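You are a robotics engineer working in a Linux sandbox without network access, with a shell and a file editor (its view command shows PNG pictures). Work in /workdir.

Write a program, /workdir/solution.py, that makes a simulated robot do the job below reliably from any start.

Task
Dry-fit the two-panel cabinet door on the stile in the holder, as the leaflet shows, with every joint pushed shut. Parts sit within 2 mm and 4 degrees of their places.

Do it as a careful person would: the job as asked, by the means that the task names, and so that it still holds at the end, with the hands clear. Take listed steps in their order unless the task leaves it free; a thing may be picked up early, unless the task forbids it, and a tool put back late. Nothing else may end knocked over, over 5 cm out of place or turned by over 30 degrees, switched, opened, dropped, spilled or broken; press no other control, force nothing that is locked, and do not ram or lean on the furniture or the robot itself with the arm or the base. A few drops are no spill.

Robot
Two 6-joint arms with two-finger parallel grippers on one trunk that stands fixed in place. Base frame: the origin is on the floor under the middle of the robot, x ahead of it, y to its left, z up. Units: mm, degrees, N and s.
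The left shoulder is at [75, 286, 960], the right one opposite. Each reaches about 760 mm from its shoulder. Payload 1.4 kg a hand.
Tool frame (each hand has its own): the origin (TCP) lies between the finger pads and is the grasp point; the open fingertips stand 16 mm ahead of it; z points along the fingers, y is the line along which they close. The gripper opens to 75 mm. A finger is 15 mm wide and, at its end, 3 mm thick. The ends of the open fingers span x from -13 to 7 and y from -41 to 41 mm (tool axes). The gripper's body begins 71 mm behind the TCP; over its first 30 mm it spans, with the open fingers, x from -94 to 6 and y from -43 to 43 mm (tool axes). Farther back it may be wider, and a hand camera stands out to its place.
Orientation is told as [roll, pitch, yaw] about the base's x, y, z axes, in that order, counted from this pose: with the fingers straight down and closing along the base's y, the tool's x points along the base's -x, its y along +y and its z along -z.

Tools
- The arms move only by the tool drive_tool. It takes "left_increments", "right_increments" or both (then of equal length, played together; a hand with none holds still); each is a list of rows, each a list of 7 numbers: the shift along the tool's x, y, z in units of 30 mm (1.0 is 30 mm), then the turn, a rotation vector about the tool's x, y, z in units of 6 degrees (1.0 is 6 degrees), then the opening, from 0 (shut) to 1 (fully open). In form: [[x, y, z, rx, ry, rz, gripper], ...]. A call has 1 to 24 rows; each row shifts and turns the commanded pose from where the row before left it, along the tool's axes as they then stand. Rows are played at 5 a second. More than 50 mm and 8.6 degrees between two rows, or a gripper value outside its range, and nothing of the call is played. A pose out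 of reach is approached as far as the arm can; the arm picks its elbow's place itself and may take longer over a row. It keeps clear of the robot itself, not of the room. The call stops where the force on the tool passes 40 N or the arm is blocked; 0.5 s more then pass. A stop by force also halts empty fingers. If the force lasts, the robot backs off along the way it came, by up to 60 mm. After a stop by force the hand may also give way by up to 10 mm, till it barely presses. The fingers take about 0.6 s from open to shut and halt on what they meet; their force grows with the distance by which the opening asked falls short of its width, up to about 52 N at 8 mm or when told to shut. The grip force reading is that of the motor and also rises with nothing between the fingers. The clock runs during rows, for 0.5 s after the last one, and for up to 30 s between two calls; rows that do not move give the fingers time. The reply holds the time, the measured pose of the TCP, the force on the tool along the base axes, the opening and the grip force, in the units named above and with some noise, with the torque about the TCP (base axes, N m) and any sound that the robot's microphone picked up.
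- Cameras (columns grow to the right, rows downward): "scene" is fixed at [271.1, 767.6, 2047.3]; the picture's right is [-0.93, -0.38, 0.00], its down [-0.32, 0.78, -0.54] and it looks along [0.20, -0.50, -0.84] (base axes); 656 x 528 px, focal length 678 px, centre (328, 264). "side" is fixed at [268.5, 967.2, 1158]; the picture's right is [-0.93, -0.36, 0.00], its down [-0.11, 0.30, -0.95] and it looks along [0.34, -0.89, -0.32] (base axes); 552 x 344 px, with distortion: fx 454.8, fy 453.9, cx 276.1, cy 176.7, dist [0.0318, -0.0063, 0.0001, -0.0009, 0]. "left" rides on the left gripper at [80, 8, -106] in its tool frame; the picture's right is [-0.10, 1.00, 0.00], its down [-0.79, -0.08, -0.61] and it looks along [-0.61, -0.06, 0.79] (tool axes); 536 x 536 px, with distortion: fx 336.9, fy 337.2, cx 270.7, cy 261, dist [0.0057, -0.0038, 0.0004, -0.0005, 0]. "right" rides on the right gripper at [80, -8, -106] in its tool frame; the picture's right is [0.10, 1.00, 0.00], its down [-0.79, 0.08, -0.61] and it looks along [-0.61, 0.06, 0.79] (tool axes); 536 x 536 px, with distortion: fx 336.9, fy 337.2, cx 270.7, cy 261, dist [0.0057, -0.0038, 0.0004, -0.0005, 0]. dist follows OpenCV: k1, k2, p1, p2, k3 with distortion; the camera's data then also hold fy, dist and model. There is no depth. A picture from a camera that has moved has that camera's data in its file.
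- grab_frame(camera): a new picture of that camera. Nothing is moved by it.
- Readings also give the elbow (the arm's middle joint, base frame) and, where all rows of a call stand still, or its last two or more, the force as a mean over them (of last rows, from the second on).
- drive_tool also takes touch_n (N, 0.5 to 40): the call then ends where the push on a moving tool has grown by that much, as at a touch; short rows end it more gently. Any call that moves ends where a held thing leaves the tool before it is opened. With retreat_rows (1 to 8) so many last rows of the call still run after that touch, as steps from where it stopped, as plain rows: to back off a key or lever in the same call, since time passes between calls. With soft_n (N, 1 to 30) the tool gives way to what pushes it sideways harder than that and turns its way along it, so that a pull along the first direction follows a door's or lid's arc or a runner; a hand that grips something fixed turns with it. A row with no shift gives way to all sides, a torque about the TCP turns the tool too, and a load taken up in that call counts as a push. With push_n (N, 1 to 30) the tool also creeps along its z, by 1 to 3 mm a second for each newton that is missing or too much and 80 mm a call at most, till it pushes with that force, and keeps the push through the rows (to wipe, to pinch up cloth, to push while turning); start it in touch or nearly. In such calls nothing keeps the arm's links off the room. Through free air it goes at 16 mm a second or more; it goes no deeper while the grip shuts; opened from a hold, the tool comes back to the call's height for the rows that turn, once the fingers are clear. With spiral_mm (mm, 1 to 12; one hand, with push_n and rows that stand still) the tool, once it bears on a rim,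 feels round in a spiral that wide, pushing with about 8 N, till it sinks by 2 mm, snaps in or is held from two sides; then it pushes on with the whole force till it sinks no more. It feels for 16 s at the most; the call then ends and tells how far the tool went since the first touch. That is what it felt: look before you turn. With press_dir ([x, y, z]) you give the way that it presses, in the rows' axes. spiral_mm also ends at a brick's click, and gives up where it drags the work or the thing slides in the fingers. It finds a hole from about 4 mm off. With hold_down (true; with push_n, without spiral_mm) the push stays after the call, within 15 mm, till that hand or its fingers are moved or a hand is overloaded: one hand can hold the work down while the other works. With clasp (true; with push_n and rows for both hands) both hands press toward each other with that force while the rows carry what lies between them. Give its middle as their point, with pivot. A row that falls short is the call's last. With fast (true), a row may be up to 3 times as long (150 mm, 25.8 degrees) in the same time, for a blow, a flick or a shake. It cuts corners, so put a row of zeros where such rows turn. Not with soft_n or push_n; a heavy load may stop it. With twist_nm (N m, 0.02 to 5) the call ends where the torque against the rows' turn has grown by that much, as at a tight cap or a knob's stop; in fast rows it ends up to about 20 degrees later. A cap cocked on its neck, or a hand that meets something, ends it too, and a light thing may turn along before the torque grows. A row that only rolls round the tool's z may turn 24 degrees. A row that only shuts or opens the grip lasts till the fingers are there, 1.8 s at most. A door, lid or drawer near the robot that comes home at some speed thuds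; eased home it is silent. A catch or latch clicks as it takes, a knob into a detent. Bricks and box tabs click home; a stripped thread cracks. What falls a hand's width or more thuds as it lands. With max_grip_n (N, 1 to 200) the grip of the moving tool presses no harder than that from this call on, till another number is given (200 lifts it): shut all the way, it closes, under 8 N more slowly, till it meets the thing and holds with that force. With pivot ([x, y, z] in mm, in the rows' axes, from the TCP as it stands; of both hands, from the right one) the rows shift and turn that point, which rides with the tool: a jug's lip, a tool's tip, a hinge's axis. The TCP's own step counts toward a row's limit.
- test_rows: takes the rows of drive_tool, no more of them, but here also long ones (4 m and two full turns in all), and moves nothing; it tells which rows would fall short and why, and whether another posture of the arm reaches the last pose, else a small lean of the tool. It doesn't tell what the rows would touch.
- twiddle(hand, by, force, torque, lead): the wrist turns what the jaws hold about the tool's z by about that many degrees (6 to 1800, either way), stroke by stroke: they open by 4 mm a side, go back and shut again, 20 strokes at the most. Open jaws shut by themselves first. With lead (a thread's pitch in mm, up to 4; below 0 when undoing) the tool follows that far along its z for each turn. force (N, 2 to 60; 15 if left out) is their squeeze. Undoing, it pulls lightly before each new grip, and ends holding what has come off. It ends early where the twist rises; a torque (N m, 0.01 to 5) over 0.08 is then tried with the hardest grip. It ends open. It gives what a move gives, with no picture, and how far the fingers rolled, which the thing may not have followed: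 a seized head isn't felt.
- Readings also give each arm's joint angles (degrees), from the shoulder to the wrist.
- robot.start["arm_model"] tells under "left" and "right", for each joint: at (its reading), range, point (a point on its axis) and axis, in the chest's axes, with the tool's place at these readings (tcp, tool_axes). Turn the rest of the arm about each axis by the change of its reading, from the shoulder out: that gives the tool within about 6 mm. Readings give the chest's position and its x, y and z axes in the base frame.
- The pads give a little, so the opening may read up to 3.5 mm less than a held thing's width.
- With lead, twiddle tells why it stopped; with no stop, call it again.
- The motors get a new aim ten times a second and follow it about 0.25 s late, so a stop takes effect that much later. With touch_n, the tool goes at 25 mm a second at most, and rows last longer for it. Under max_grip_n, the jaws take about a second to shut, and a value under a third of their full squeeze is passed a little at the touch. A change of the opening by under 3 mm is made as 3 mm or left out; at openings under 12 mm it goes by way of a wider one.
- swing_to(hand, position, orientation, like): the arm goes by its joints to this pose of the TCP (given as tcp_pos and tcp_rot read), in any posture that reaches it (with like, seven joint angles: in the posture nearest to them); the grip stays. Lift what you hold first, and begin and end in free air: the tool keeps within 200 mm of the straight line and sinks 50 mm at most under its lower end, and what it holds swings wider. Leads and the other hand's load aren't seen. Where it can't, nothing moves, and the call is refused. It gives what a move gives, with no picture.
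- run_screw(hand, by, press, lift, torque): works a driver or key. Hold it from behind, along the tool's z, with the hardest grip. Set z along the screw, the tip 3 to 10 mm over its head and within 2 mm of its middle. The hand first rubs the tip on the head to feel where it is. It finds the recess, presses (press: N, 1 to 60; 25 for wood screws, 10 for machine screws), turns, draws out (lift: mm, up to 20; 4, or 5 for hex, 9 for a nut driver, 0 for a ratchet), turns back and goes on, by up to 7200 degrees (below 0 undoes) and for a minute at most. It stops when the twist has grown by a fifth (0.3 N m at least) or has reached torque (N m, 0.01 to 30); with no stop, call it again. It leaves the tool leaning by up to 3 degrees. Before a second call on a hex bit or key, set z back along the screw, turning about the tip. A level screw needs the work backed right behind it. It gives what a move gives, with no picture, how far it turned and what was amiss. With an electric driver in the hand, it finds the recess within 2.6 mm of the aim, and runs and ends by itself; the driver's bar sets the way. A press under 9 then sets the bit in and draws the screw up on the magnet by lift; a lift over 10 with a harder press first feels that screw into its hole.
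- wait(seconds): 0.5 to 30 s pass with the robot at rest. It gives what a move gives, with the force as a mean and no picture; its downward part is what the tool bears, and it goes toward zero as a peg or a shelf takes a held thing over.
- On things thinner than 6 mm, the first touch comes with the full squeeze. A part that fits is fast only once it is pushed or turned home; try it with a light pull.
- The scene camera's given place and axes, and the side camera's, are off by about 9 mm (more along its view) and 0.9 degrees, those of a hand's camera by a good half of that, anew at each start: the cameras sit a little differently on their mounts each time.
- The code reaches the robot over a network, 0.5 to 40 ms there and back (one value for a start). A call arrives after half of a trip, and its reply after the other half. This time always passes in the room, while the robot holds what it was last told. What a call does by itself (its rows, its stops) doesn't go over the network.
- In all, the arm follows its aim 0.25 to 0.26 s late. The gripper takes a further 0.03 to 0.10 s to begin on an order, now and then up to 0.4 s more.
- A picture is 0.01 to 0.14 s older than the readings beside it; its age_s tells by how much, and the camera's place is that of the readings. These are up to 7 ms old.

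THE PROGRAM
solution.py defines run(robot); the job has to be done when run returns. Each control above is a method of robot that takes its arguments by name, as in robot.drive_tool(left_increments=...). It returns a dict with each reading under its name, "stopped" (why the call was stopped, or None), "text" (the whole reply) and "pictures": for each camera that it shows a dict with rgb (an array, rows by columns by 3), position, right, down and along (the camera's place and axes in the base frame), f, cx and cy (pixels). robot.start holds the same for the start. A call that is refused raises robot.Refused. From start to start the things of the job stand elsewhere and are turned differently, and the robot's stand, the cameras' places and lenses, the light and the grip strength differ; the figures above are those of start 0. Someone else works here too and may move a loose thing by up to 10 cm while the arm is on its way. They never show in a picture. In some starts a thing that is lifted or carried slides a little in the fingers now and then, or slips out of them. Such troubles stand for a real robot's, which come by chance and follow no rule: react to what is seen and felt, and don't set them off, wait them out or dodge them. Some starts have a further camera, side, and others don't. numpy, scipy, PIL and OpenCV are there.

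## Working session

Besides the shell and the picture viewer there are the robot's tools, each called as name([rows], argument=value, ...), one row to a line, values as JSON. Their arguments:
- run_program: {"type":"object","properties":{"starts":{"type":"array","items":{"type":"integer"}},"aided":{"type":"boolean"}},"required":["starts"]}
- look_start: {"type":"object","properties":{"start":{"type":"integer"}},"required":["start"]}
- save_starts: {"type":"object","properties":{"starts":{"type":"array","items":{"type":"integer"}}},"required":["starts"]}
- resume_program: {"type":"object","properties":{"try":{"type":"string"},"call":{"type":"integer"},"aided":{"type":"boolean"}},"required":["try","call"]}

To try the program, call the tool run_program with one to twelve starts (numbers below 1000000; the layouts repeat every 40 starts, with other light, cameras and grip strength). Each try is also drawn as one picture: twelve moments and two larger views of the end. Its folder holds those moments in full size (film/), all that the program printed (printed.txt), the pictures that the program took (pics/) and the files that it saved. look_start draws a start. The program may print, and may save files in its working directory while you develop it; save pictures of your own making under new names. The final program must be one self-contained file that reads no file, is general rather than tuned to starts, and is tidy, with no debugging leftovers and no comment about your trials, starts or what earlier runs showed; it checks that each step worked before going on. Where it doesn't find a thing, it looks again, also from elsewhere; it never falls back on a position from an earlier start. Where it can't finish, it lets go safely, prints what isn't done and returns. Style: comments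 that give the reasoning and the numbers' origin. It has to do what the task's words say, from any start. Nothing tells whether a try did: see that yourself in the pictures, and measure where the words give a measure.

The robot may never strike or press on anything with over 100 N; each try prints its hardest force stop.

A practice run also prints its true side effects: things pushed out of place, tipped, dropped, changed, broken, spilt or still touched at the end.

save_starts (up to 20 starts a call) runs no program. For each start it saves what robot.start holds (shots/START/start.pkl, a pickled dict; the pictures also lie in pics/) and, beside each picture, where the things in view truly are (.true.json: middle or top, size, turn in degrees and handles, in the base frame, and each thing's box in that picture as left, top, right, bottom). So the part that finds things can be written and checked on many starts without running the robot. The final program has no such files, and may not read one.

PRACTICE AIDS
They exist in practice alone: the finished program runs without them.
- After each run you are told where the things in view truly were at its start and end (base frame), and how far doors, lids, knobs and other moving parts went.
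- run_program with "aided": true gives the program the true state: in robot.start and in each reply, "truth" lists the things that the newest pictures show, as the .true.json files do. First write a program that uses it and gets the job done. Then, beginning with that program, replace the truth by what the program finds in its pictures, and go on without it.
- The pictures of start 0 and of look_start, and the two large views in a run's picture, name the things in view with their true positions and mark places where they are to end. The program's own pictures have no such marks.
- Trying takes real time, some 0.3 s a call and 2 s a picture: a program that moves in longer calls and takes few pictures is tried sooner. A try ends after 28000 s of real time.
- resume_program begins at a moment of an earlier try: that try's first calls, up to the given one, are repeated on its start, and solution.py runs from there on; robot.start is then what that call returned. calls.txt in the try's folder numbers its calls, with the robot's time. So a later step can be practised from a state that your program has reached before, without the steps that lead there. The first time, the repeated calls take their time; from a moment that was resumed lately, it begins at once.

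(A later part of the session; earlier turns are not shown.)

```bash
cd /workdir; ./trc 1017 | awk -F'[][]' '$2>=600 && $2<=900' | grep -v " look \|^$" | cut -c1-170 | head -150
```

```text
[600] dab 1.2 [-0.4 0.7 2.6] [9.3 3.8 2.4]
[602] entered [-1.3 1.2 137. -1.3 0.9 135.5] [9.3 3.8 2.4] [-0.8 -0.2]
[605] line 7 [3.5 1.3 -1. 1.6 1.3 -1.7]
[609] line 4 [-1.5 1.1 4.5 -1. 1.1 4.3]
[614] line 4 [-1.2 -0.2 -0.9 -1.3 -0.2 -0.2]
[618] line 4 [-0.4 1.7 1.7 0.3 1.7 0.5]
[622] line 4 [0.6 -0.5 -1.4 0.3 -0.5 -0.5]
[622] cant [1. -0.3 0.1 -1. -0.6 0.1]
[626] above [0.1 0.1 -2.6]
[627] dab 0 [-0. 1.5 2.1] [-2. -1.4 1.2]
[631] above [0. 0.7 2.]
[632] dab 0 [-1.1 2.1 3.9] [0.2 0. -0.3]
[633] dab 1.2 [-1.2 0.8 2.] [2.4 0.4 1.]
[635] entered [-1.4 0.5 136.2 -1.4 1.2 134.8] [2.4 0.4 1.] [-0.1 -0.2]
[638] line 7 [0.1 0.5 -4.7 0.4 0.5 -4.5]
[641] line 4 [0.8 0.2 3.2 0.5 0.2 2.9]
[644] line 4 [0.1 0.1 -1.1 -0. 0.1 -1.]
[644] cant [1. -0.3 0.1 -1. -0.6 0.1]
[646] above [0.3 -0.1 1.5]
[647] dab 0 [-1.2 2.6 3.2] [0.3 -0.5 0.5]
[648] dab 1.2 [-1.3 1.8 0.3] [2.2 1.9 0.5]
[652] above [-0.7 0.4 1.8]
[653] dab 0 [-1.2 3.6 3.9] [0.7 -0.4 -1.8]
[654] dab 1.2 [-2.5 0.4 1.5] [0. 1. 1.6]
[656] entered [-1.4 0.7 135.3 -1.4 1.2 134.4] [0. 1. 1.6] [1.7 1.5]
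[660] entered [-0.5 1.5 131.2 -0.5 0.7 131.6] [2.2 1.5 1.5] [3.5 3.6]
[660] sunk in 12.722222222222221 10.728454378014984 131.6279905329689 [-2.5 0.1 1.4 0.2 -0.1 -0.8]
[664] stood up 20 17.478558591228825 [-4.4 1.8 0.7 -0.4 -0.3 -0.3] 11.40678212988496
[668] followed [-24.4 16.2 16.7 -11.9 -3.7 -3. -31.9 -43.6 -11.7 -11.8 -7.6 -50.7 -55.4 -55.7 -56.7 -52.4 -60.1 -64.5] [-0.1 0.1 2.8 -0.1 0.1 2.7]
[670] rests [316.4 316.7 290.9 316. 285.1 295.3 283.3]
[672] seated left panel [0.1 0.1 1.1 0.1 -0.1 1.2] [-0.3 -0.4] []
[672] true 1.1689497525373866 []
[672] ===== right panel
[677] show L158
[677] plan 3.8 right [37.9 0. 31.8 135.8 0. -118.1] {'lean': 0, 'slant': 0, 'spare': 20, 'cost': 0.0} (np.float64(14.0), 133)
[686] clamped 5.2 [4.8 0. 0.1 0. 0.2 0.]
[688] lifted True [762.8 -205.7 842.7] [-0.6 -0.8 0.] [0.1 -0. 1.] []
[688] plan 3.2 right [37.8 -0.2 26.7 135.3 -0.5 -118.6] None (np.float64(14.0), 133)
[694] line 7 [0.5 -3.2 1.2 -0.8 -3. 8.8]
[701] line 4 [-0.2 -0.5 2.1 -0.1 -0.5 2.8]
[701] cant [1. -0.2 0.5 1. 1.4 0.5]
[705] above [-1.5 1. -2.]
[706] dab 0 [0.1 0.1 6.1] [-3.2 -0.8 -1.]
[707] dab 1.2 [-0.7 -1.3 -1.2] [-3.9 -0.2 -1.1]
[711] above [0.3 0.8 1.1]
[712] dab 0 [0.4 -0.2 0.8] [1.2 0.9 -0.6]
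[714] entered [-2.4 0.7 134.2 -2.4 1.4 133.6] [1.2 0.9 -0.6] [-0.1 0.1]
[717] entered [0.4 1.4 131.1 0.4 0.9 133.4] [4. 0.7 0.6] [2.6 2.9]
[717] sunk in 14.0 9.878187927989758 133.39339347799097 [-2.5 -1.6 0.9 0.2 -0.2 -1.]
[721] stood up 10 18.54936633541818 [0.3 0.8 1. -0.1 0.5 0.3] 19.91201571312302
[725] followed [-66. 14. 18. 19.8 21.2 -32.3 -38.5 -43.1 -47.2 -51.4 -66.7 -59.4 -66.3 -64.7 -60.9 -74.9 -80.9 -84.3 -82.8] [0. 0.1 16.2 0. 0.1 16.2]
[727] rests [132.6 160.9 153.5 164.9 158.1 179.2 181.7]
[729] seated right panel [-0.5 0.2 8.7 -0.7 -0.2 1.3] [-0.5 -0.7] []
[729] stroke free left 2.0 0.0 15.0 -90.0 0.0
[736] leaning [3.9 -0. 1.1] [-5.5 1.8 2.1] []
[737] stroked [4.5 -17.9 3.2] [-5. 3. 1.1] []
[741] rests [230.7 210.6 200.1 208.6 210. 225.3 211.4]
[743] seated right panel [2.5 0.2 9.5 2. -0.6 -0.8] [-5.3 -5.5] []
[743] stroke free left 2.5 0.0 15.0 -90.0 0.0
[748] leaning [2.9 0. 1.4] [-8.5 3.5 2.9] []
[749] stroked [2.3 -19.9 4.5] [-7.1 3.2 3.] []
[753] rests [194.7 173.1 162.4 171. 171.2 194.3 174.]
[755] seated right panel [2.4 0.5 9.6 2. -0.7 -0.6] [-6.1 -6.4] []
[767] righted 23.688336924488794
[771] PRINT setback: the panel is not where it should be
[771] SETBACK the panel is not where it should be
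[778] ===== right panel
[781] rests [207. 218.4 198. 216.5 196.1 207.7 201.2]
[783] seated right panel [0.1 0.6 0.8 0.1 -0.4 1.6] [-3. -7.] []
[796] righted 11.952824538766208
[800] press left 0 1 give 9.5 pitch 90 sunk 0.7 [1.4 0.1 -3.9 0.5 0. 10.6] [-9.3 -6.3 -0.2] [-2.6 -10.]
[801] righted 13.240568108422394
[804] rests [156.6 182.6 163.9 181.2 182.9 170.7 175.1]
[809] rests [123.4 118.5 100.3 121.4 123.3 101.7 99.]
[811] seated right panel [0.3 1.6 2.4 0.3 -2.1 5.] [-1.1 -10.4] []
[811] stroke free left 2.5 0.0 15.0 45.0 0.0
[818] leaning [-0.4 0.1 1.1] [-10.4 3. 3.1] []
[819] stroked [-0.2 10. 1.3] [-2. -4.6 -0.6] []
[823] rests [187.8 173.7 186.2 181.9 190.1 173.1 179.3]
[825] seated right panel [0.8 -0. 2.4 0.7 0. 7.7] [-6.3 -16.5] []
[841] righted 23.142955526038918
[845] PRINT setback: the panel is not where it should be
[845] SETBACK the panel is not where it should be
[852] ===== right panel
[855] rests [155.8 187.5 168.1 187.5 185.6 173.2 175.2]
[857] seated right panel [0.5 0.9 1.1 0.5 -0.9 2.9] [-1.7 -10.5] []
[863] PRINT setback: the panel is not where it should be
[863] SETBACK the panel is not where it should be
[869] ===== right panel
[872] rests [197.3 197.6 185.2 194.6 200.3 188.7 185.7]
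[874] seated right panel [0.6 0.2 2.2 0.6 -0.6 6.1] [-1.2 -12.] []
[874] stroke free left 2.0 0.0 15.0 45.0 0.048568090084536
[879] leaning [-0.8 -2.2 3.8] [-8.8 1.5 2.4] []
[880] stroked [-1.5 6.9 3.2] [-2.1 -4.2 0.3] []
[884] rests [104.8 107.2 73. 104.4 79.6 76.9 82.1]
[889] rests [-34.9 -34.9 -33.3 -34.7 -40.2 -30.5 -33.8]
[891] PRINT setback: the panel is not in its seat
[891] SETBACK the panel is not in its seat
[895] ===== right panel
[898] still stand 0.63 7.0
[898] find panel 0.49 [713. 89.6 743.1 0.3 127.1 127.1]
```

View /workdir/runs/054_start1017/film.png

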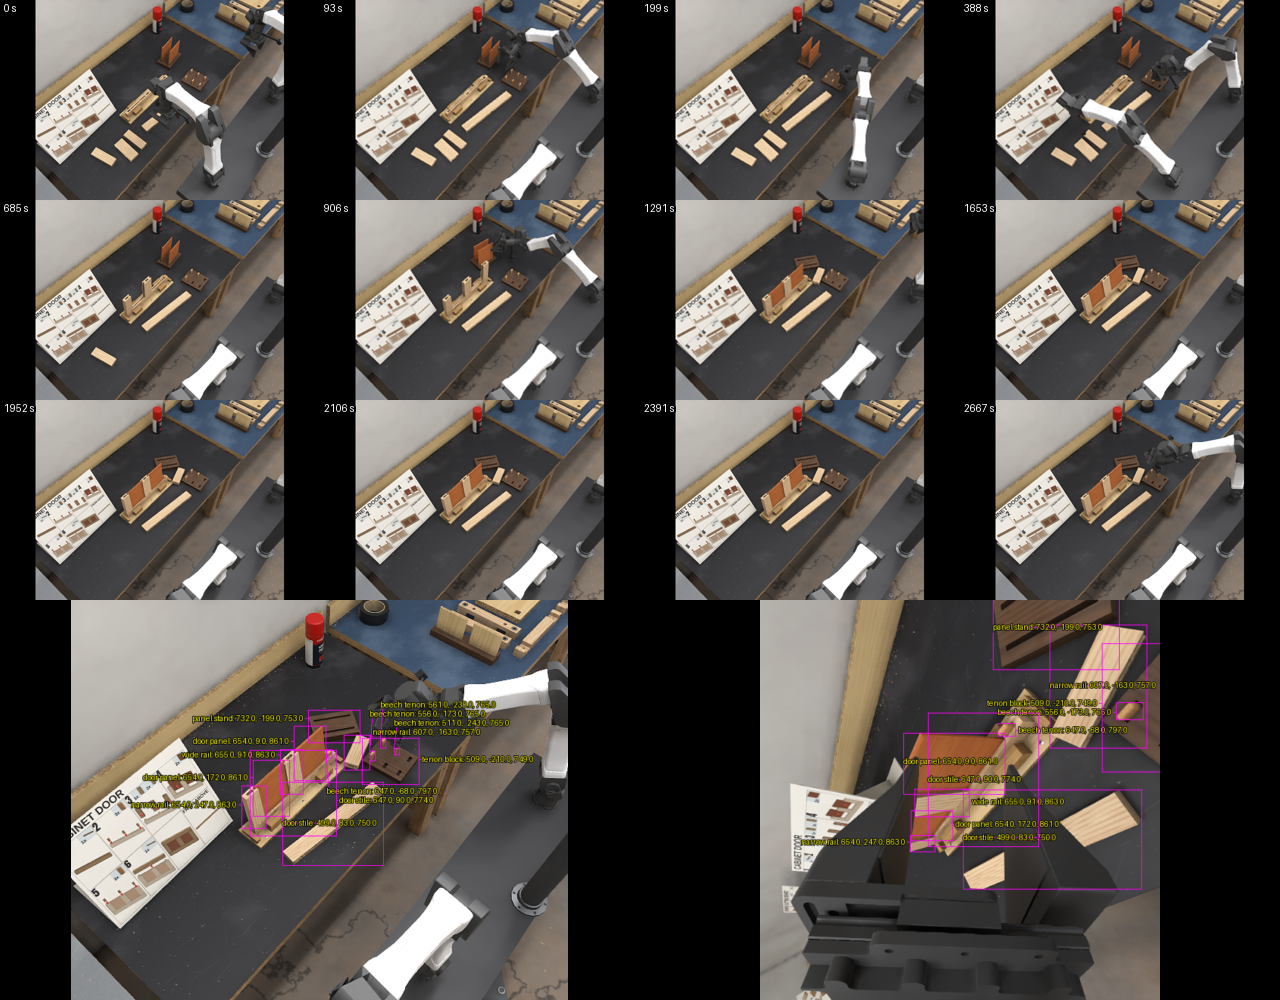

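```bash
cd /workdir; ./trc 1017 | awk -F'[][]' '$2>=720 && $2<=784' | cut -c1-200; sed -n '726,773p' runs/054_start1017/calls.txt | cut -c1-110; cat mo
```

```text
[721] stood up 10 18.54936633541818 [0.3 0.8 1. -0.1 0.5 0.3] 19.91201571312302
[725] look L166 ['left', 'right'] True sup 0.64/254 | stile 0.64/254 [-0. 0. -0. -0. -0. 0.] | rail 0.77/59 [0. -0. 0. 0. 0. 0.7] | rail 0.92/70 [-0.1 0. 0. 0.2 0. 0.1] | rail 0.02/66 [-0. -0. 0. 0.1 
[725] followed [-66. 14. 18. 19.8 21.2 -32.3 -38.5 -43.1 -47.2 -51.4 -66.7 -59.4 -66.3 -64.7 -60.9 -74.9 -80.9 -84.3 -82.8] [0. 0.1 16.2 0. 0.1 16.2]
[727] rests [132.6 160.9 153.5 164.9 158.1 179.2 181.7]
[729] look L167 ['left', 'right'] True sup 0.71/586 | panel 0.91/41 [-0.1 0. -1.5 -0.2 1.4 0.] | stile 0.68/494 [-0.5 0.1 0.3 -0.2 -0. 0.] | rail 0.79/76 [-0.1 -0. 0. 0. 0. 0.7] | rail 0.82/89 [-0.5 -
[729] seated right panel [-0.5 0.2 8.7 -0.7 -0.2 1.3] [-0.5 -0.7] []
[729] stroke free left 2.0 0.0 15.0 -90.0 0.0
[734] look L168 ['left'] True sup 0.77/427 | stile 0.74/276 [-0.4 -0.1 0. -0.2 -0.1 0.] | rail 0.00/0 [0. 0. 0. 0. 0. 0.] | rail 0.81/99 [-0.6 0. 0. -0.3 0. -0.5] | rail 0.04/41 [0. -0. 0. 0.1 0. 0.1]
[736] leaning [3.9 -0. 1.1] [-5.5 1.8 2.1] []
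[737] stroked [4.5 -17.9 3.2] [-5. 3. 1.1] []
[741] rests [230.7 210.6 200.1 208.6 210. 225.3 211.4]
[743] look L169 ['left', 'right'] True sup 0.77/679 | panel 0.91/51 [2.7 -0.1 -0.2 -0.3 1.4 -0.2] | stile 0.75/508 [0.4 -0.1 0. 0. 0. -0.] | rail 0.75/77 [0.1 -0. 0. -0.3 0. 0.6] | rail 0.88/101 [-0.4
[743] seated right panel [2.5 0.2 9.5 2. -0.6 -0.8] [-5.3 -5.5] []
[743] stroke free left 2.5 0.0 15.0 -90.0 0.0
[746] look L170 ['left'] True sup 0.75/427 | stile 0.73/291 [-0.2 -0.2 -0.1 -0.2 -0.1 0.] | rail 0.00/0 [0. 0. 0. 0. 0. 0.] | rail 0.82/108 [-0.1 -0. 0. 0.1 0. 0.1] | rail 0.01/42 [0. -0. 0. 0. 0. 0.]
[748] leaning [2.9 0. 1.4] [-8.5 3.5 2.9] []
[749] stroked [2.3 -19.9 4.5] [-7.1 3.2 3.] []
[753] rests [194.7 173.1 162.4 171. 171.2 194.3 174.]
[755] look L171 ['left', 'right'] True sup 0.74/620 | panel 0.92/51 [2.5 0. 1. -0.9 -0.1 -0.3] | stile 0.72/509 [0.3 -0.1 0.1 -0.1 -0. 0.] | rail 0.76/73 [0. -0. 0. 0.1 0. 0.8] | rail 0.87/104 [-0.3 -
[755] seated right panel [2.4 0.5 9.6 2. -0.7 -0.6] [-6.1 -6.4] []
[761] look L172 ['left', 'right'] True sup 0.61/623 | panel 0.81/106 [-0.6 0.7 1.8 -1. -0.5 -0.1] | stile 0.55/516 [-0.2 -0.1 -0. 0. 0. 0.] | rail 0.57/53 [-0. -0. 0. 1.3 0. 0.7] | rail 0.72/152 [0. 0
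[764] look L173 ['left', 'right'] True sup 0.63/595 | panel 0.83/98 [-0.1 0.7 -0.1 0.3 -0.5 -0.8] | stile 0.57/488 [0.1 -0.1 -0. 0. -0. 0.] | rail 0.56/46 [0. -0. 0. 0.6 0. 0.7] | rail 0.75/137 [0. -0
[767] righted 23.688336924488794
[771] look L174 ['left', 'right'] False sup 0.52/538 | panel 0.65/54 [0. 0. 0. 0. 0. 0.] | stile 0.42/432 [0. 0. 0. 0. 0. 0.] | rail 0.49/41 [0. 0. 0. 0. 0. 0.] | rail 0.69/117 [0. 0. 0. 0. 0. 0.] | r
[771] PRINT setback: the panel is not where it should be
[771] SETBACK the panel is not where it should be
[778] ===== right panel
[781] rests [207. 218.4 198. 216.5 196.1 207.7 201.2]
[783] look L175 ['left', 'right'] True sup 0.75/592 | panel 0.85/26 [-0. -0. 1.2 0.3 -0.4 -0.] | stile 0.72/451 [0.2 -0.1 0.1 0.3 -0. 0.] | rail 0.90/64 [0. 0. 0. 0.2 0. 1.2] | rail 0.93/89 [-0.2 -0.1
[783] seated right panel [0.1 0.6 0.8 0.1 -0.4 1.6] [-3. -7.] []
726 1184.7 s drive_tool
727 1184.7 s grab_frame
728 1186.9 s grab_frame
729 1186.9 s grab_frame
730 1193.9 s drive_tool
731 1196.8 s drive_tool
732 1198.6 s drive_tool
733 1202.5 s drive_tool
734 1202.5 s grab_frame
735 1205.2 s drive_tool
736 1207.1 s drive_tool
737 1209.7 s drive_tool
738 1210.6 s drive_tool
739 1212.5 s drive_tool
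740 1216.6 s drive_tool
741 1216.6 s grab_frame
742 1218.9 s grab_frame
743 1218.9 s grab_frame
744 1221.7 s drive_tool
745 1225.6 s drive_tool
746 1225.6 s grab_frame
747 1228.3 s drive_tool
748 1230.4 s drive_tool
749 1233.2 s drive_tool
750 1234.1 s drive_tool
751 1236.0 s drive_tool
752 1240.1 s drive_tool
753 1240.1 s grab_frame
754 1242.2 s grab_frame
755 1242.2 s grab_frame
756 1244.8 s drive_tool
757 1250.2 s drive_tool
758 1252.7 s drive_tool
759 1255.3 s drive_tool
760 1255.3 s grab_frame
761 1255.3 s grab_frame
762 1258.0 s drive_tool
763 1258.0 s grab_frame
764 1258.1 s grab_frame
765 1260.5 s drive_tool
766 1262.0 s drive_tool
767 1265.3 s drive_tool
768 1270.6 s drive_tool
769 1271.5 s drive_tool
770 1271.5 s grab_frame
771 1271.6 s grab_frame
772 1274.0 s drive_tool
773 1275.7 s drive_tool
#!/usr/bin/env python3
# mo START n1 n2 ... [-s scale] : mosaic of look pictures of the newest run
import sys,glob,cv2,numpy as np
a=sys.argv[1:]; s=None
if '-s' in a: s=float(a[-1]); a=a[:-2]
d=sorted(glob.glob(f'/workdir/runs/*start{a[0]}'))[-1] if '_' not in a[0] else '/workdir/runs/'+a[0]
ims=[cv2.imread(f'{d}/L{int(n):03d}.jpg') for n in a[1:]]
s=s or (1 if len(ims)==1 else .65)
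ims=[cv2.resize(i,None,fx=s,fy=s,interpolation=cv2.INTER_AREA) for i in ims]
h=max(i.shape[0] for i in ims); w=max(i.shape[1] for i in ims)
ims=[np.pad(i,((0,h-i.shape[0]),(0,w-i.shape[1]),(0,0))) for i in ims]; n=min(2,len(ims))
while len(ims)%n: ims.append(0*ims[0])
cv2.imwrite('/workdir/dev/m.png',np.vstack([np.hstack(ims[i:i+n]) for i in range(0,len(ims),n)]))
```

```bash
cd /workdir; ./trc 1017 | awk -F'[][]' '$2>=688 && $2<=726' | grep look | cut -c1-420; ./mo 1017 163 164 165 166 -s 0.75
```

```text
[688] look L161 ['right'] True sup 0.83/110 | panel 0.84/80 [-0.2 -0.2 -0.7 -0.2 0.7 -0.3] cam 0.2/0.1 0.6s
[694] look L162 ['left', 'right'] True sup 0.82/638 | panel 0.70/195 [1.1 -0.1 1.3 -0.1 3.3 0.1] | stile 0.87/344 [0.1 0.2 0. -0.4 0. 0.] | rail 0.00/0 [0. 0. 0. 0. 0. 0.] | rail 0.86/121 [0.2 -0. 0. -0.1 0. -0.6] | rail 0.90/147 [-0.1 0. 0
[701] look L163 ['left', 'right'] True sup 0.82/627 | panel 0.71/194 [0.8 -0.1 -0.6 -0.2 0.4 0.] | stile 0.87/335 [0. 0.2 0. -0.4 0. 0.] | rail 0.00/0 [0. 0. 0. 0. 0. 0.] | rail 0.87/121 [0.2 -0. 0. -0. 0. -0.5] | rail 0.90/141 [-0.1 -0.1 0
[714] look L164 ['left', 'right'] True sup 0.81/643 | panel 0.70/200 [-1.1 -0. 0.8 -0.1 -0.6 0.1] | stile 0.87/345 [-0.3 0.2 -0.1 -0.4 -0. 0.] | rail 0.00/0 [0. 0. 0. 0. 0. 0.] | rail 0.88/119 [-0.1 -0.1 0. -0.2 0. 0.4] | rail 0.89/149 [-0.
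[717] look L165 ['left', 'right'] True sup 0.76/555 | panel 0.61/169 [-0.1 -0. -0.3 -0.1 1.2 -0.1] | stile 0.82/288 [0.5 -0. 0.2 0.1 0. 0.] | rail 0.68/1 [-0. -0. 0. 0.1 0. 0.] | rail 0.85/113 [0.4 0.1 0. -0.5 0. -0.5] | rail 0.91/106 [-0. 
[725] look L166 ['left', 'right'] True sup 0.64/254 | stile 0.64/254 [-0. 0. -0. -0. -0. 0.] | rail 0.77/59 [0. -0. 0. 0. 0. 0.7] | rail 0.92/70 [-0.1 0. 0. 0.2 0. 0.1] | rail 0.02/66 [-0. -0. 0. 0.1 0. -0.] | panel 0.86/58 [0.1 0. 0. -0.5 
```

View /workdir/dev/m.png

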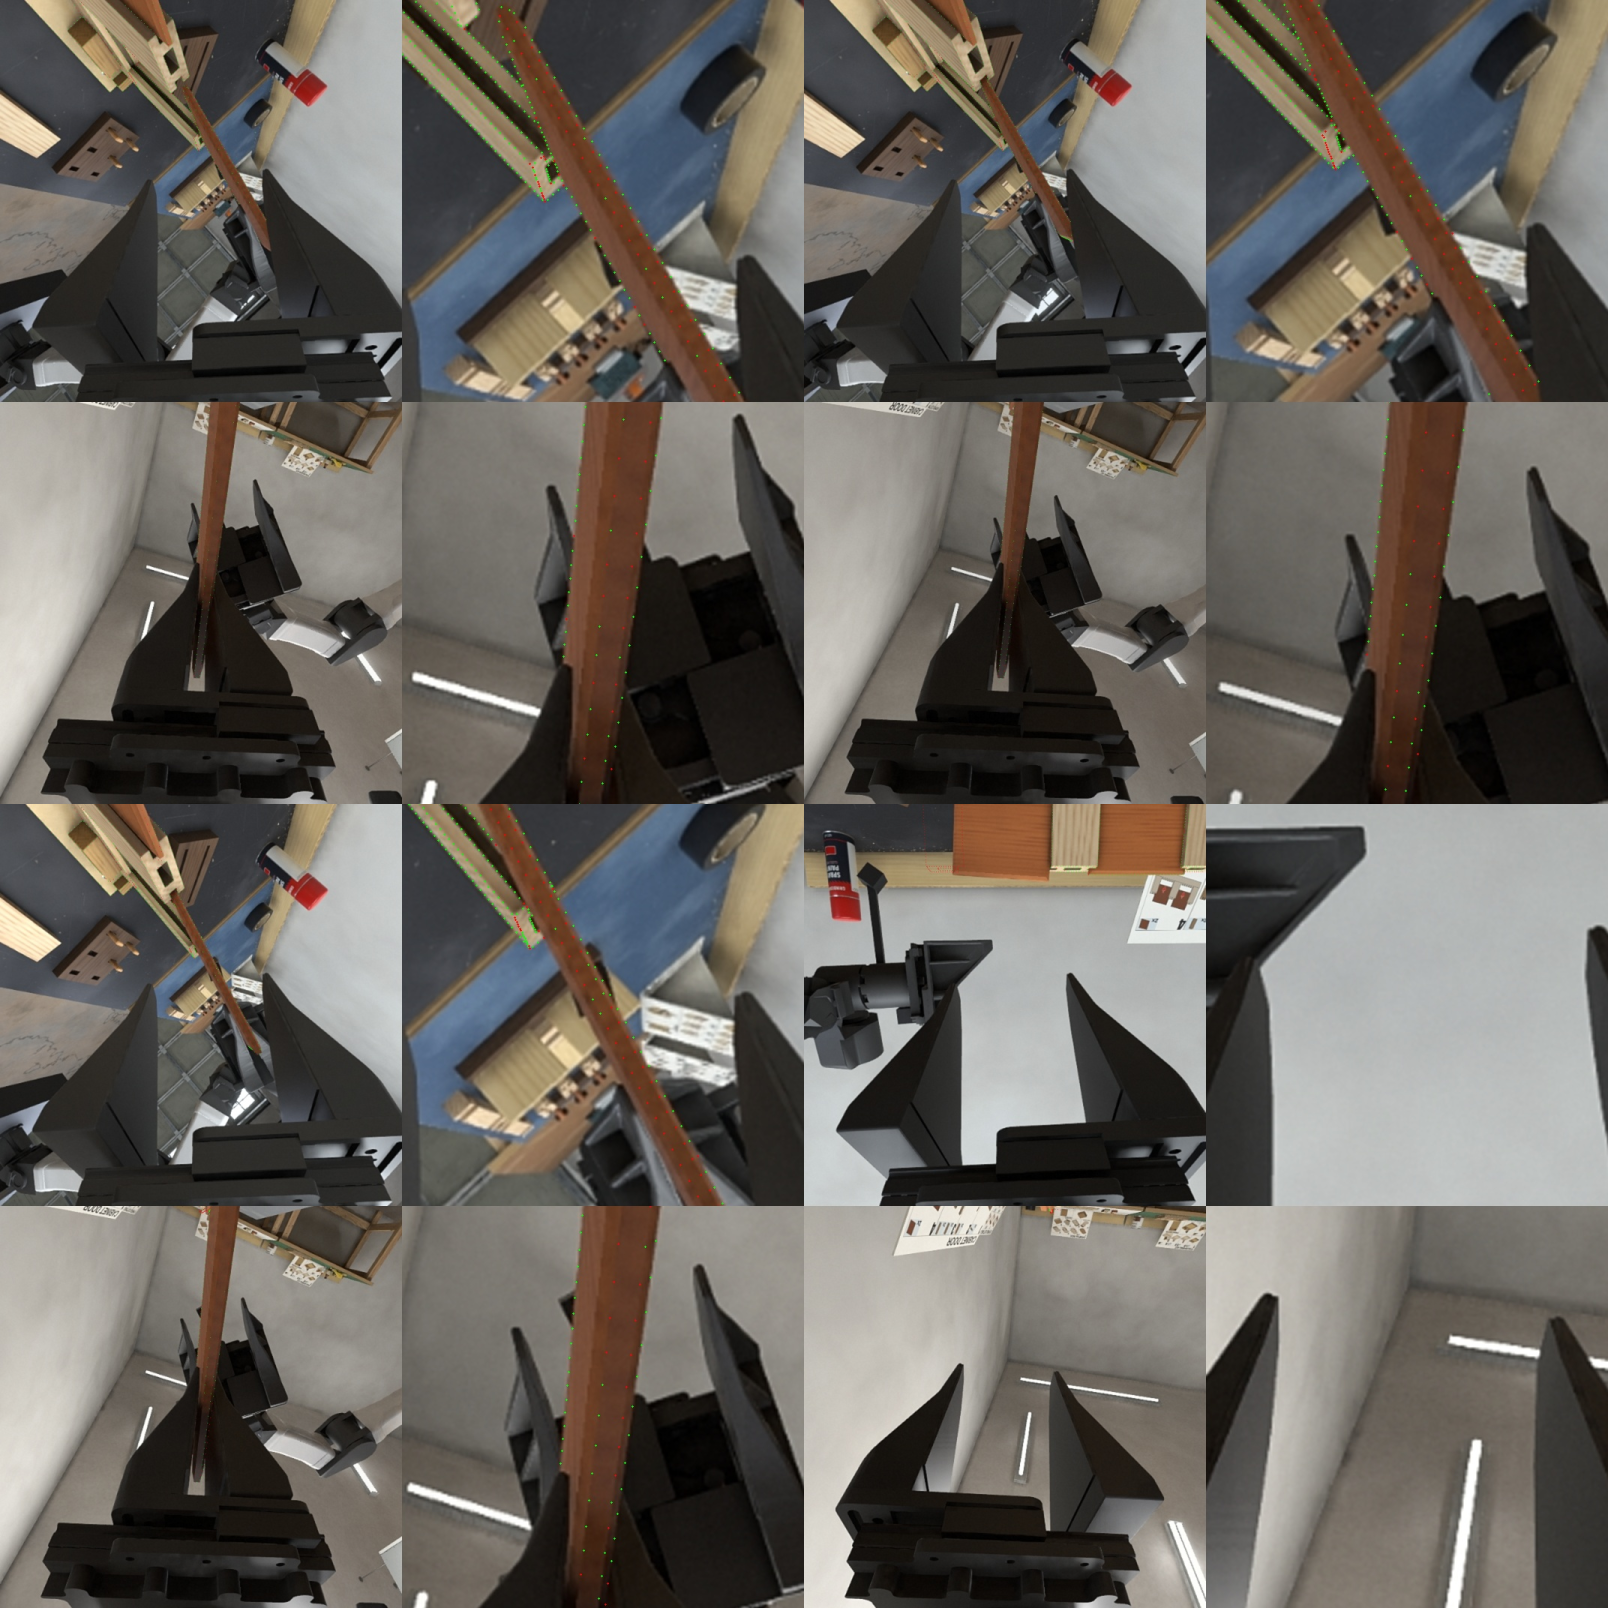

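```bash
cd /workdir; grep -il "thud\|sound" runs/054_*/trace.txt runs/054_*/printed.txt | head; cat dev/hook.py; cat rs; sed -n '712,726p' runs/054_start1017/calls.txt; ls runs/054_start1017/*.pkl; ls runs/054_start1017/pics | wc -l
```

```text
runs/054_start1006/trace.txt
runs/054_start1014/trace.txt
runs/054_start1016/trace.txt
runs/054_start1025/trace.txt
runs/054_start1034/trace.txt
runs/054_start1035/trace.txt
runs/054_start1038/trace.txt
"""development logging: overlays of every look, trace of every call"""
from sim import *
import core
LOG=open('trace.txt','w'); N=[0,0]
def say(*a): print(f'[{N[1]}]',*a,file=LOG,flush=True)
core.say=say
_look=Cell.look
def look(self,arms,freedoms=(),reach=12,views=None,least=SOFT,widths=(1,)):
    t=time.time(); before={b:b.T for b in self.bodies}
    fit=_look(self,arms,freedoms,reach,views,least,widths); N[0]+=1; freedoms=fit.freedoms[:len(freedoms)]
    ims=[]; at=0
    for v in fit.views:
        im=cv2.resize(v.rgb[:,:,::-1],None,fx=3,fy=3,interpolation=cv2.INTER_CUBIC); c=[]
        for e in fit.edges:
            if e.view is not v: continue
            for u,m,w in zip(e.uv,fit.matched[at:],e.weight): cv2.circle(im,(int((u[0]+.5)*3),int((u[1]+.5)*3)),1,(0,255,0) if m>.45*w else (0,0,255),-1)
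            at+=len(e.uv)
            if freedoms and e.body is freedoms[0].members[0] and len(e.uv): c=e.uv
        ims.append(cv2.resize(im,None,fx=1/3,fy=1/3,interpolation=cv2.INTER_AREA))
        x,y=np.clip((np.mean(c,0) if len(c) else v.centre)*3-268,0,np.array(im.shape[1::-1])-536).astype(int); ims.append(im[y:y+536,x:x+536])
    mosaic(ims,2,f'L{N[0]:03d}.jpg')
    say(f'look L{N[0]:03d}',[a.name for a in arms],fit.found,'sup %.2f/%d'%fit.support(),*['| %s %.2f/%d'%(f.members[0].name,*fit.support(f.members))+' '+str(f.spread@f.x) for f in freedoms],'cam %.1f/%.1f'%tuple(np.max([norm((f.spread@f.x).reshape(2,3)) for f in fit.freedoms[len(freedoms):]],0)),'%.1fs'%(time.time()-t))
    return fit
Cell.look=look
class Spy:
    def __init__(s,robot): s.r=robot; s.start=robot.start; s.Refused=robot.Refused; s.truth=None; s.last={}; s.seen={}
    def __getattr__(s,n):
        def f(**k):
            r=getattr(s.r,n)(**k); N[1]+=1
            if n=='grab_frame' and k['camera'] in ('scene','side'):
                if k['camera'] not in s.last: pickle.dump(r['pictures'][k['camera']],open(k['camera']+'.pkl','wb'))
                s.last.update(r['pictures'])
            if r.get('truth'):
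                s.truth=r['truth']
                for t in s.truth:
                    if t['name'] in ('tenon block','panel stand'):
                        p=np.r_[t['centre'],t['yaw']]; o=s.seen.setdefault(t['name'],p)
                        if norm(p-o)>2.5: say('MOVED',t['name'],p-o); s.seen[t['name']]=p
            extra=[l for l in r['text'].split('\n') if l and not l.startswith(('clock','left_','right_','chest','left joints','right joints','stops so far'))] if n!='grab_frame' else ''
            if extra: say(n,extra)
            return r
        return f
def true(cell,name):
    return [(t['centre'],t['yaw'],t['tilt']) for t in cell.robot.truth or [] if name in t['name']]
def show(views,bodies,scene):
    N[0]+=1; mosaic([draw(v,bodies,scene,2,col=(0,0,255)) for v in views],1,f'L{N[0]:03d}.jpg'); say(f'show L{N[0]:03d}')
core.show=show
_survey=core.survey
def survey(cell):
    try: _survey(cell)
    finally:
        if cell.robot.last.get('scene') and cell.scene is not None:
            v=View(cell.robot.last['scene']); v.T=cell.scene; show([v],cell.bodies,cell.bodies)
core.survey=survey
_drive=core.drive_home
def drive_home(cell,seat):
    r=_drive(cell,seat)
    say('true',r,[t for t in true(cell,seat.part.name) if norm(np.array(t[0])-seat.T[:3,3])<45])
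    return r
core.drive_home=drive_home
_complete=core.complete
def complete(cell,seat):
    dump(cell,f'state{N[1]:04d}.pkl'); _complete(cell,seat)
core.complete=complete
_regain=core.regain
def regain(cell):
    dump(cell,f'setback{N[1]:04d}.pkl'); _regain(cell)
core.regain=regain
core.true=true
def resume(robot,path,prepare=None,only=99):
    import traceback
    robot=Spy(robot); cell=undump(path,robot)
    for a in cell.arms: a.read(robot.start); a.anchor()
    try:
        todo=cell.open_seats()[:only]
        if prepare: prepare(cell)
        for seat in todo: persist(cell,functools.partial(complete,cell,seat))
        if only==99: persist(cell,functools.partial(finish,cell))
    except Exception: say(traceback.format_exc()[-1500:]); print('EXC')
    print('calls',N[1])
def go(robot):
    import traceback
    core.print=lambda *a: (say('PRINT',*a), print(*a) if 'setback' not in a[0] else 0)
    t=time.time()
    try: core.run(Spy(robot))
    except Exception: say(traceback.format_exc()[-1500:]); print('EXC')
    print('calls',N[1],'%.0fs'%(time.time()-t))
LAG=open('lag.txt','w')
def log_lag(arm,q,travel): print(arm.name,N[1],'miss',np.round(q-arm.q,2).tolist(),'lag',np.round(arm.aim-arm.q,2).tolist(),'mm %.1f'%norm((arm.tool(q)-arm.tool())[:3,3]),file=LAG,flush=True)
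core.log_lag=log_lag
def log_lag(arm,q,travel,kind='move'):
    load=arm.lead(q, Z * arm.held.kind.weight, inv(arm.grasp)[:3, 3]) if arm.held else np.zeros(6)
    print(json.dumps([arm.name,N[1],kind]+[np.round(v,3).tolist() for v in (q,travel,arm.aim,arm.q,load)]),file=LAG,flush=True)
core.log_lag=log_lag
def stand_test(robot):
    import traceback, types
    robot=Spy(robot); cell=Cell(robot)
    core.print=lambda *a: say('PRINT',*a)
    def one():
        for count in range(4):
            if not (cell.left.held or cell.right.held):
                survey(cell)
                part=min([b for b in cell.bodies if b.shape is PANEL and b.carrier],key=lambda p:min(pick_cost(cell,p),9)+p.T[0,3]/200)
                say('pick cost',pick_cost(cell,part),true(cell,'stand'))
                if pick_cost(cell,part)>.3+.2*count:
                    dump(cell,f'state{N[1]:04d}.pkl'); bring_round(cell,part.carrier); continue
                o=min([(*pick_options(cell,a,part),a) for a in cell.arms],key=lambda o:o[0].min()); i=o[0].argmin()
                take(cell,types.SimpleNamespace(arm=o[2],grasp=part.kind.grasps[i],approach=IN_LINE[0]),part)
            return put_down(cell,cell.left if cell.left.held else cell.right)
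    try:
        for arm in cell.arms: arm.anchor()
        persist(cell,functools.partial(find_holder,cell),3); cell.missing+=kit()
        for k in range(2): say('===== panel',k); persist(cell,one,3)
        say('===== back'); dump(cell,f'state{N[1]:04d}.pkl'); persist(cell,functools.partial(put_back,cell),3)
        say('end',true(cell,'stand'))
    except Exception: say(traceback.format_exc()[-1500:]); print('EXC')
    print('calls',N[1])
class Enough(Exception): pass
LIMIT=[99,0]
def regain(cell):
    dump(cell,f'setback{N[1]:04d}.pkl'); LIMIT[1]+=1
    if LIMIT[1]>=LIMIT[0]: raise Enough()
    _regain(cell)
core.regain=regain
def first(robot,n=1):
    import traceback
    core.print=lambda *a: say('PRINT',*a)
    robot=Spy(robot); cell=Cell(robot)
    try:
        for arm in cell.arms: arm.anchor()
        persist(cell,functools.partial(take_stock,cell),4)
        for seat in cell.seats[:n]: persist(cell,functools.partial(complete,cell,seat))
    except Exception: say(traceback.format_exc()[-1500:]); print('EXC')
    print('calls',N[1])
#!/bin/bash
# rs RUN STATEFILE ONLY [SETBACKS] : a stub that resumes
printf 'import os; os.environ["OMP_NUM_THREADS"]="1"\nimport sys\nsys.path.insert(0,"/workdir/dev")\nimport hook\nhook.LIMIT[0]=%s\ndef run(robot): hook.resume(robot,"/workdir/runs/%s/%s.pkl",only=%s)\n' ${4:-2} $1 $2 ${3:-99} > /workdir/solution.py
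712 1159.9 s drive_tool
713 1159.9 s grab_frame
714 1159.9 s grab_frame
715 1163.0 s drive_tool
716 1163.1 s grab_frame
717 1163.1 s grab_frame
718 1165.4 s drive_tool
719 1166.7 s drive_tool
720 1172.1 s drive_tool
721 1175.0 s drive_tool
722 1176.3 s drive_tool
723 1181.2 s drive_tool
724 1181.2 s grab_frame
725 1181.2 s grab_frame
726 1184.7 s drive_tool
runs/054_start1017/scene.pkl
runs/054_start1017/setback0521.pkl
runs/054_start1017/setback0771.pkl
runs/054_start1017/setback0845.pkl
runs/054_start1017/setback0863.pkl
runs/054_start1017/setback0891.pkl
runs/054_start1017/setback0996.pkl
runs/054_start1017/setback1081.pkl
runs/054_start1017/setback1180.pkl
runs/054_start1017/setback1278.pkl
runs/054_start1017/state0055.pkl
runs/054_start1017/state0063.pkl
runs/054_start1017/state0115.pkl
runs/054_start1017/state0178.pkl
runs/054_start1017/state0223.pkl
runs/054_start1017/state0359.pkl
runs/054_start1017/state0405.pkl
runs/054_start1017/state0502.pkl
runs/054_start1017/state0526.pkl
runs/054_start1017/state0672.pkl
runs/054_start1017/state0778.pkl
runs/054_start1017/state0852.pkl
runs/054_start1017/state0869.pkl
runs/054_start1017/state0895.pkl
runs/054_start1017/state0999.pkl
runs/054_start1017/state1085.pkl
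runs/054_start1017/state1184.pkl
878
```

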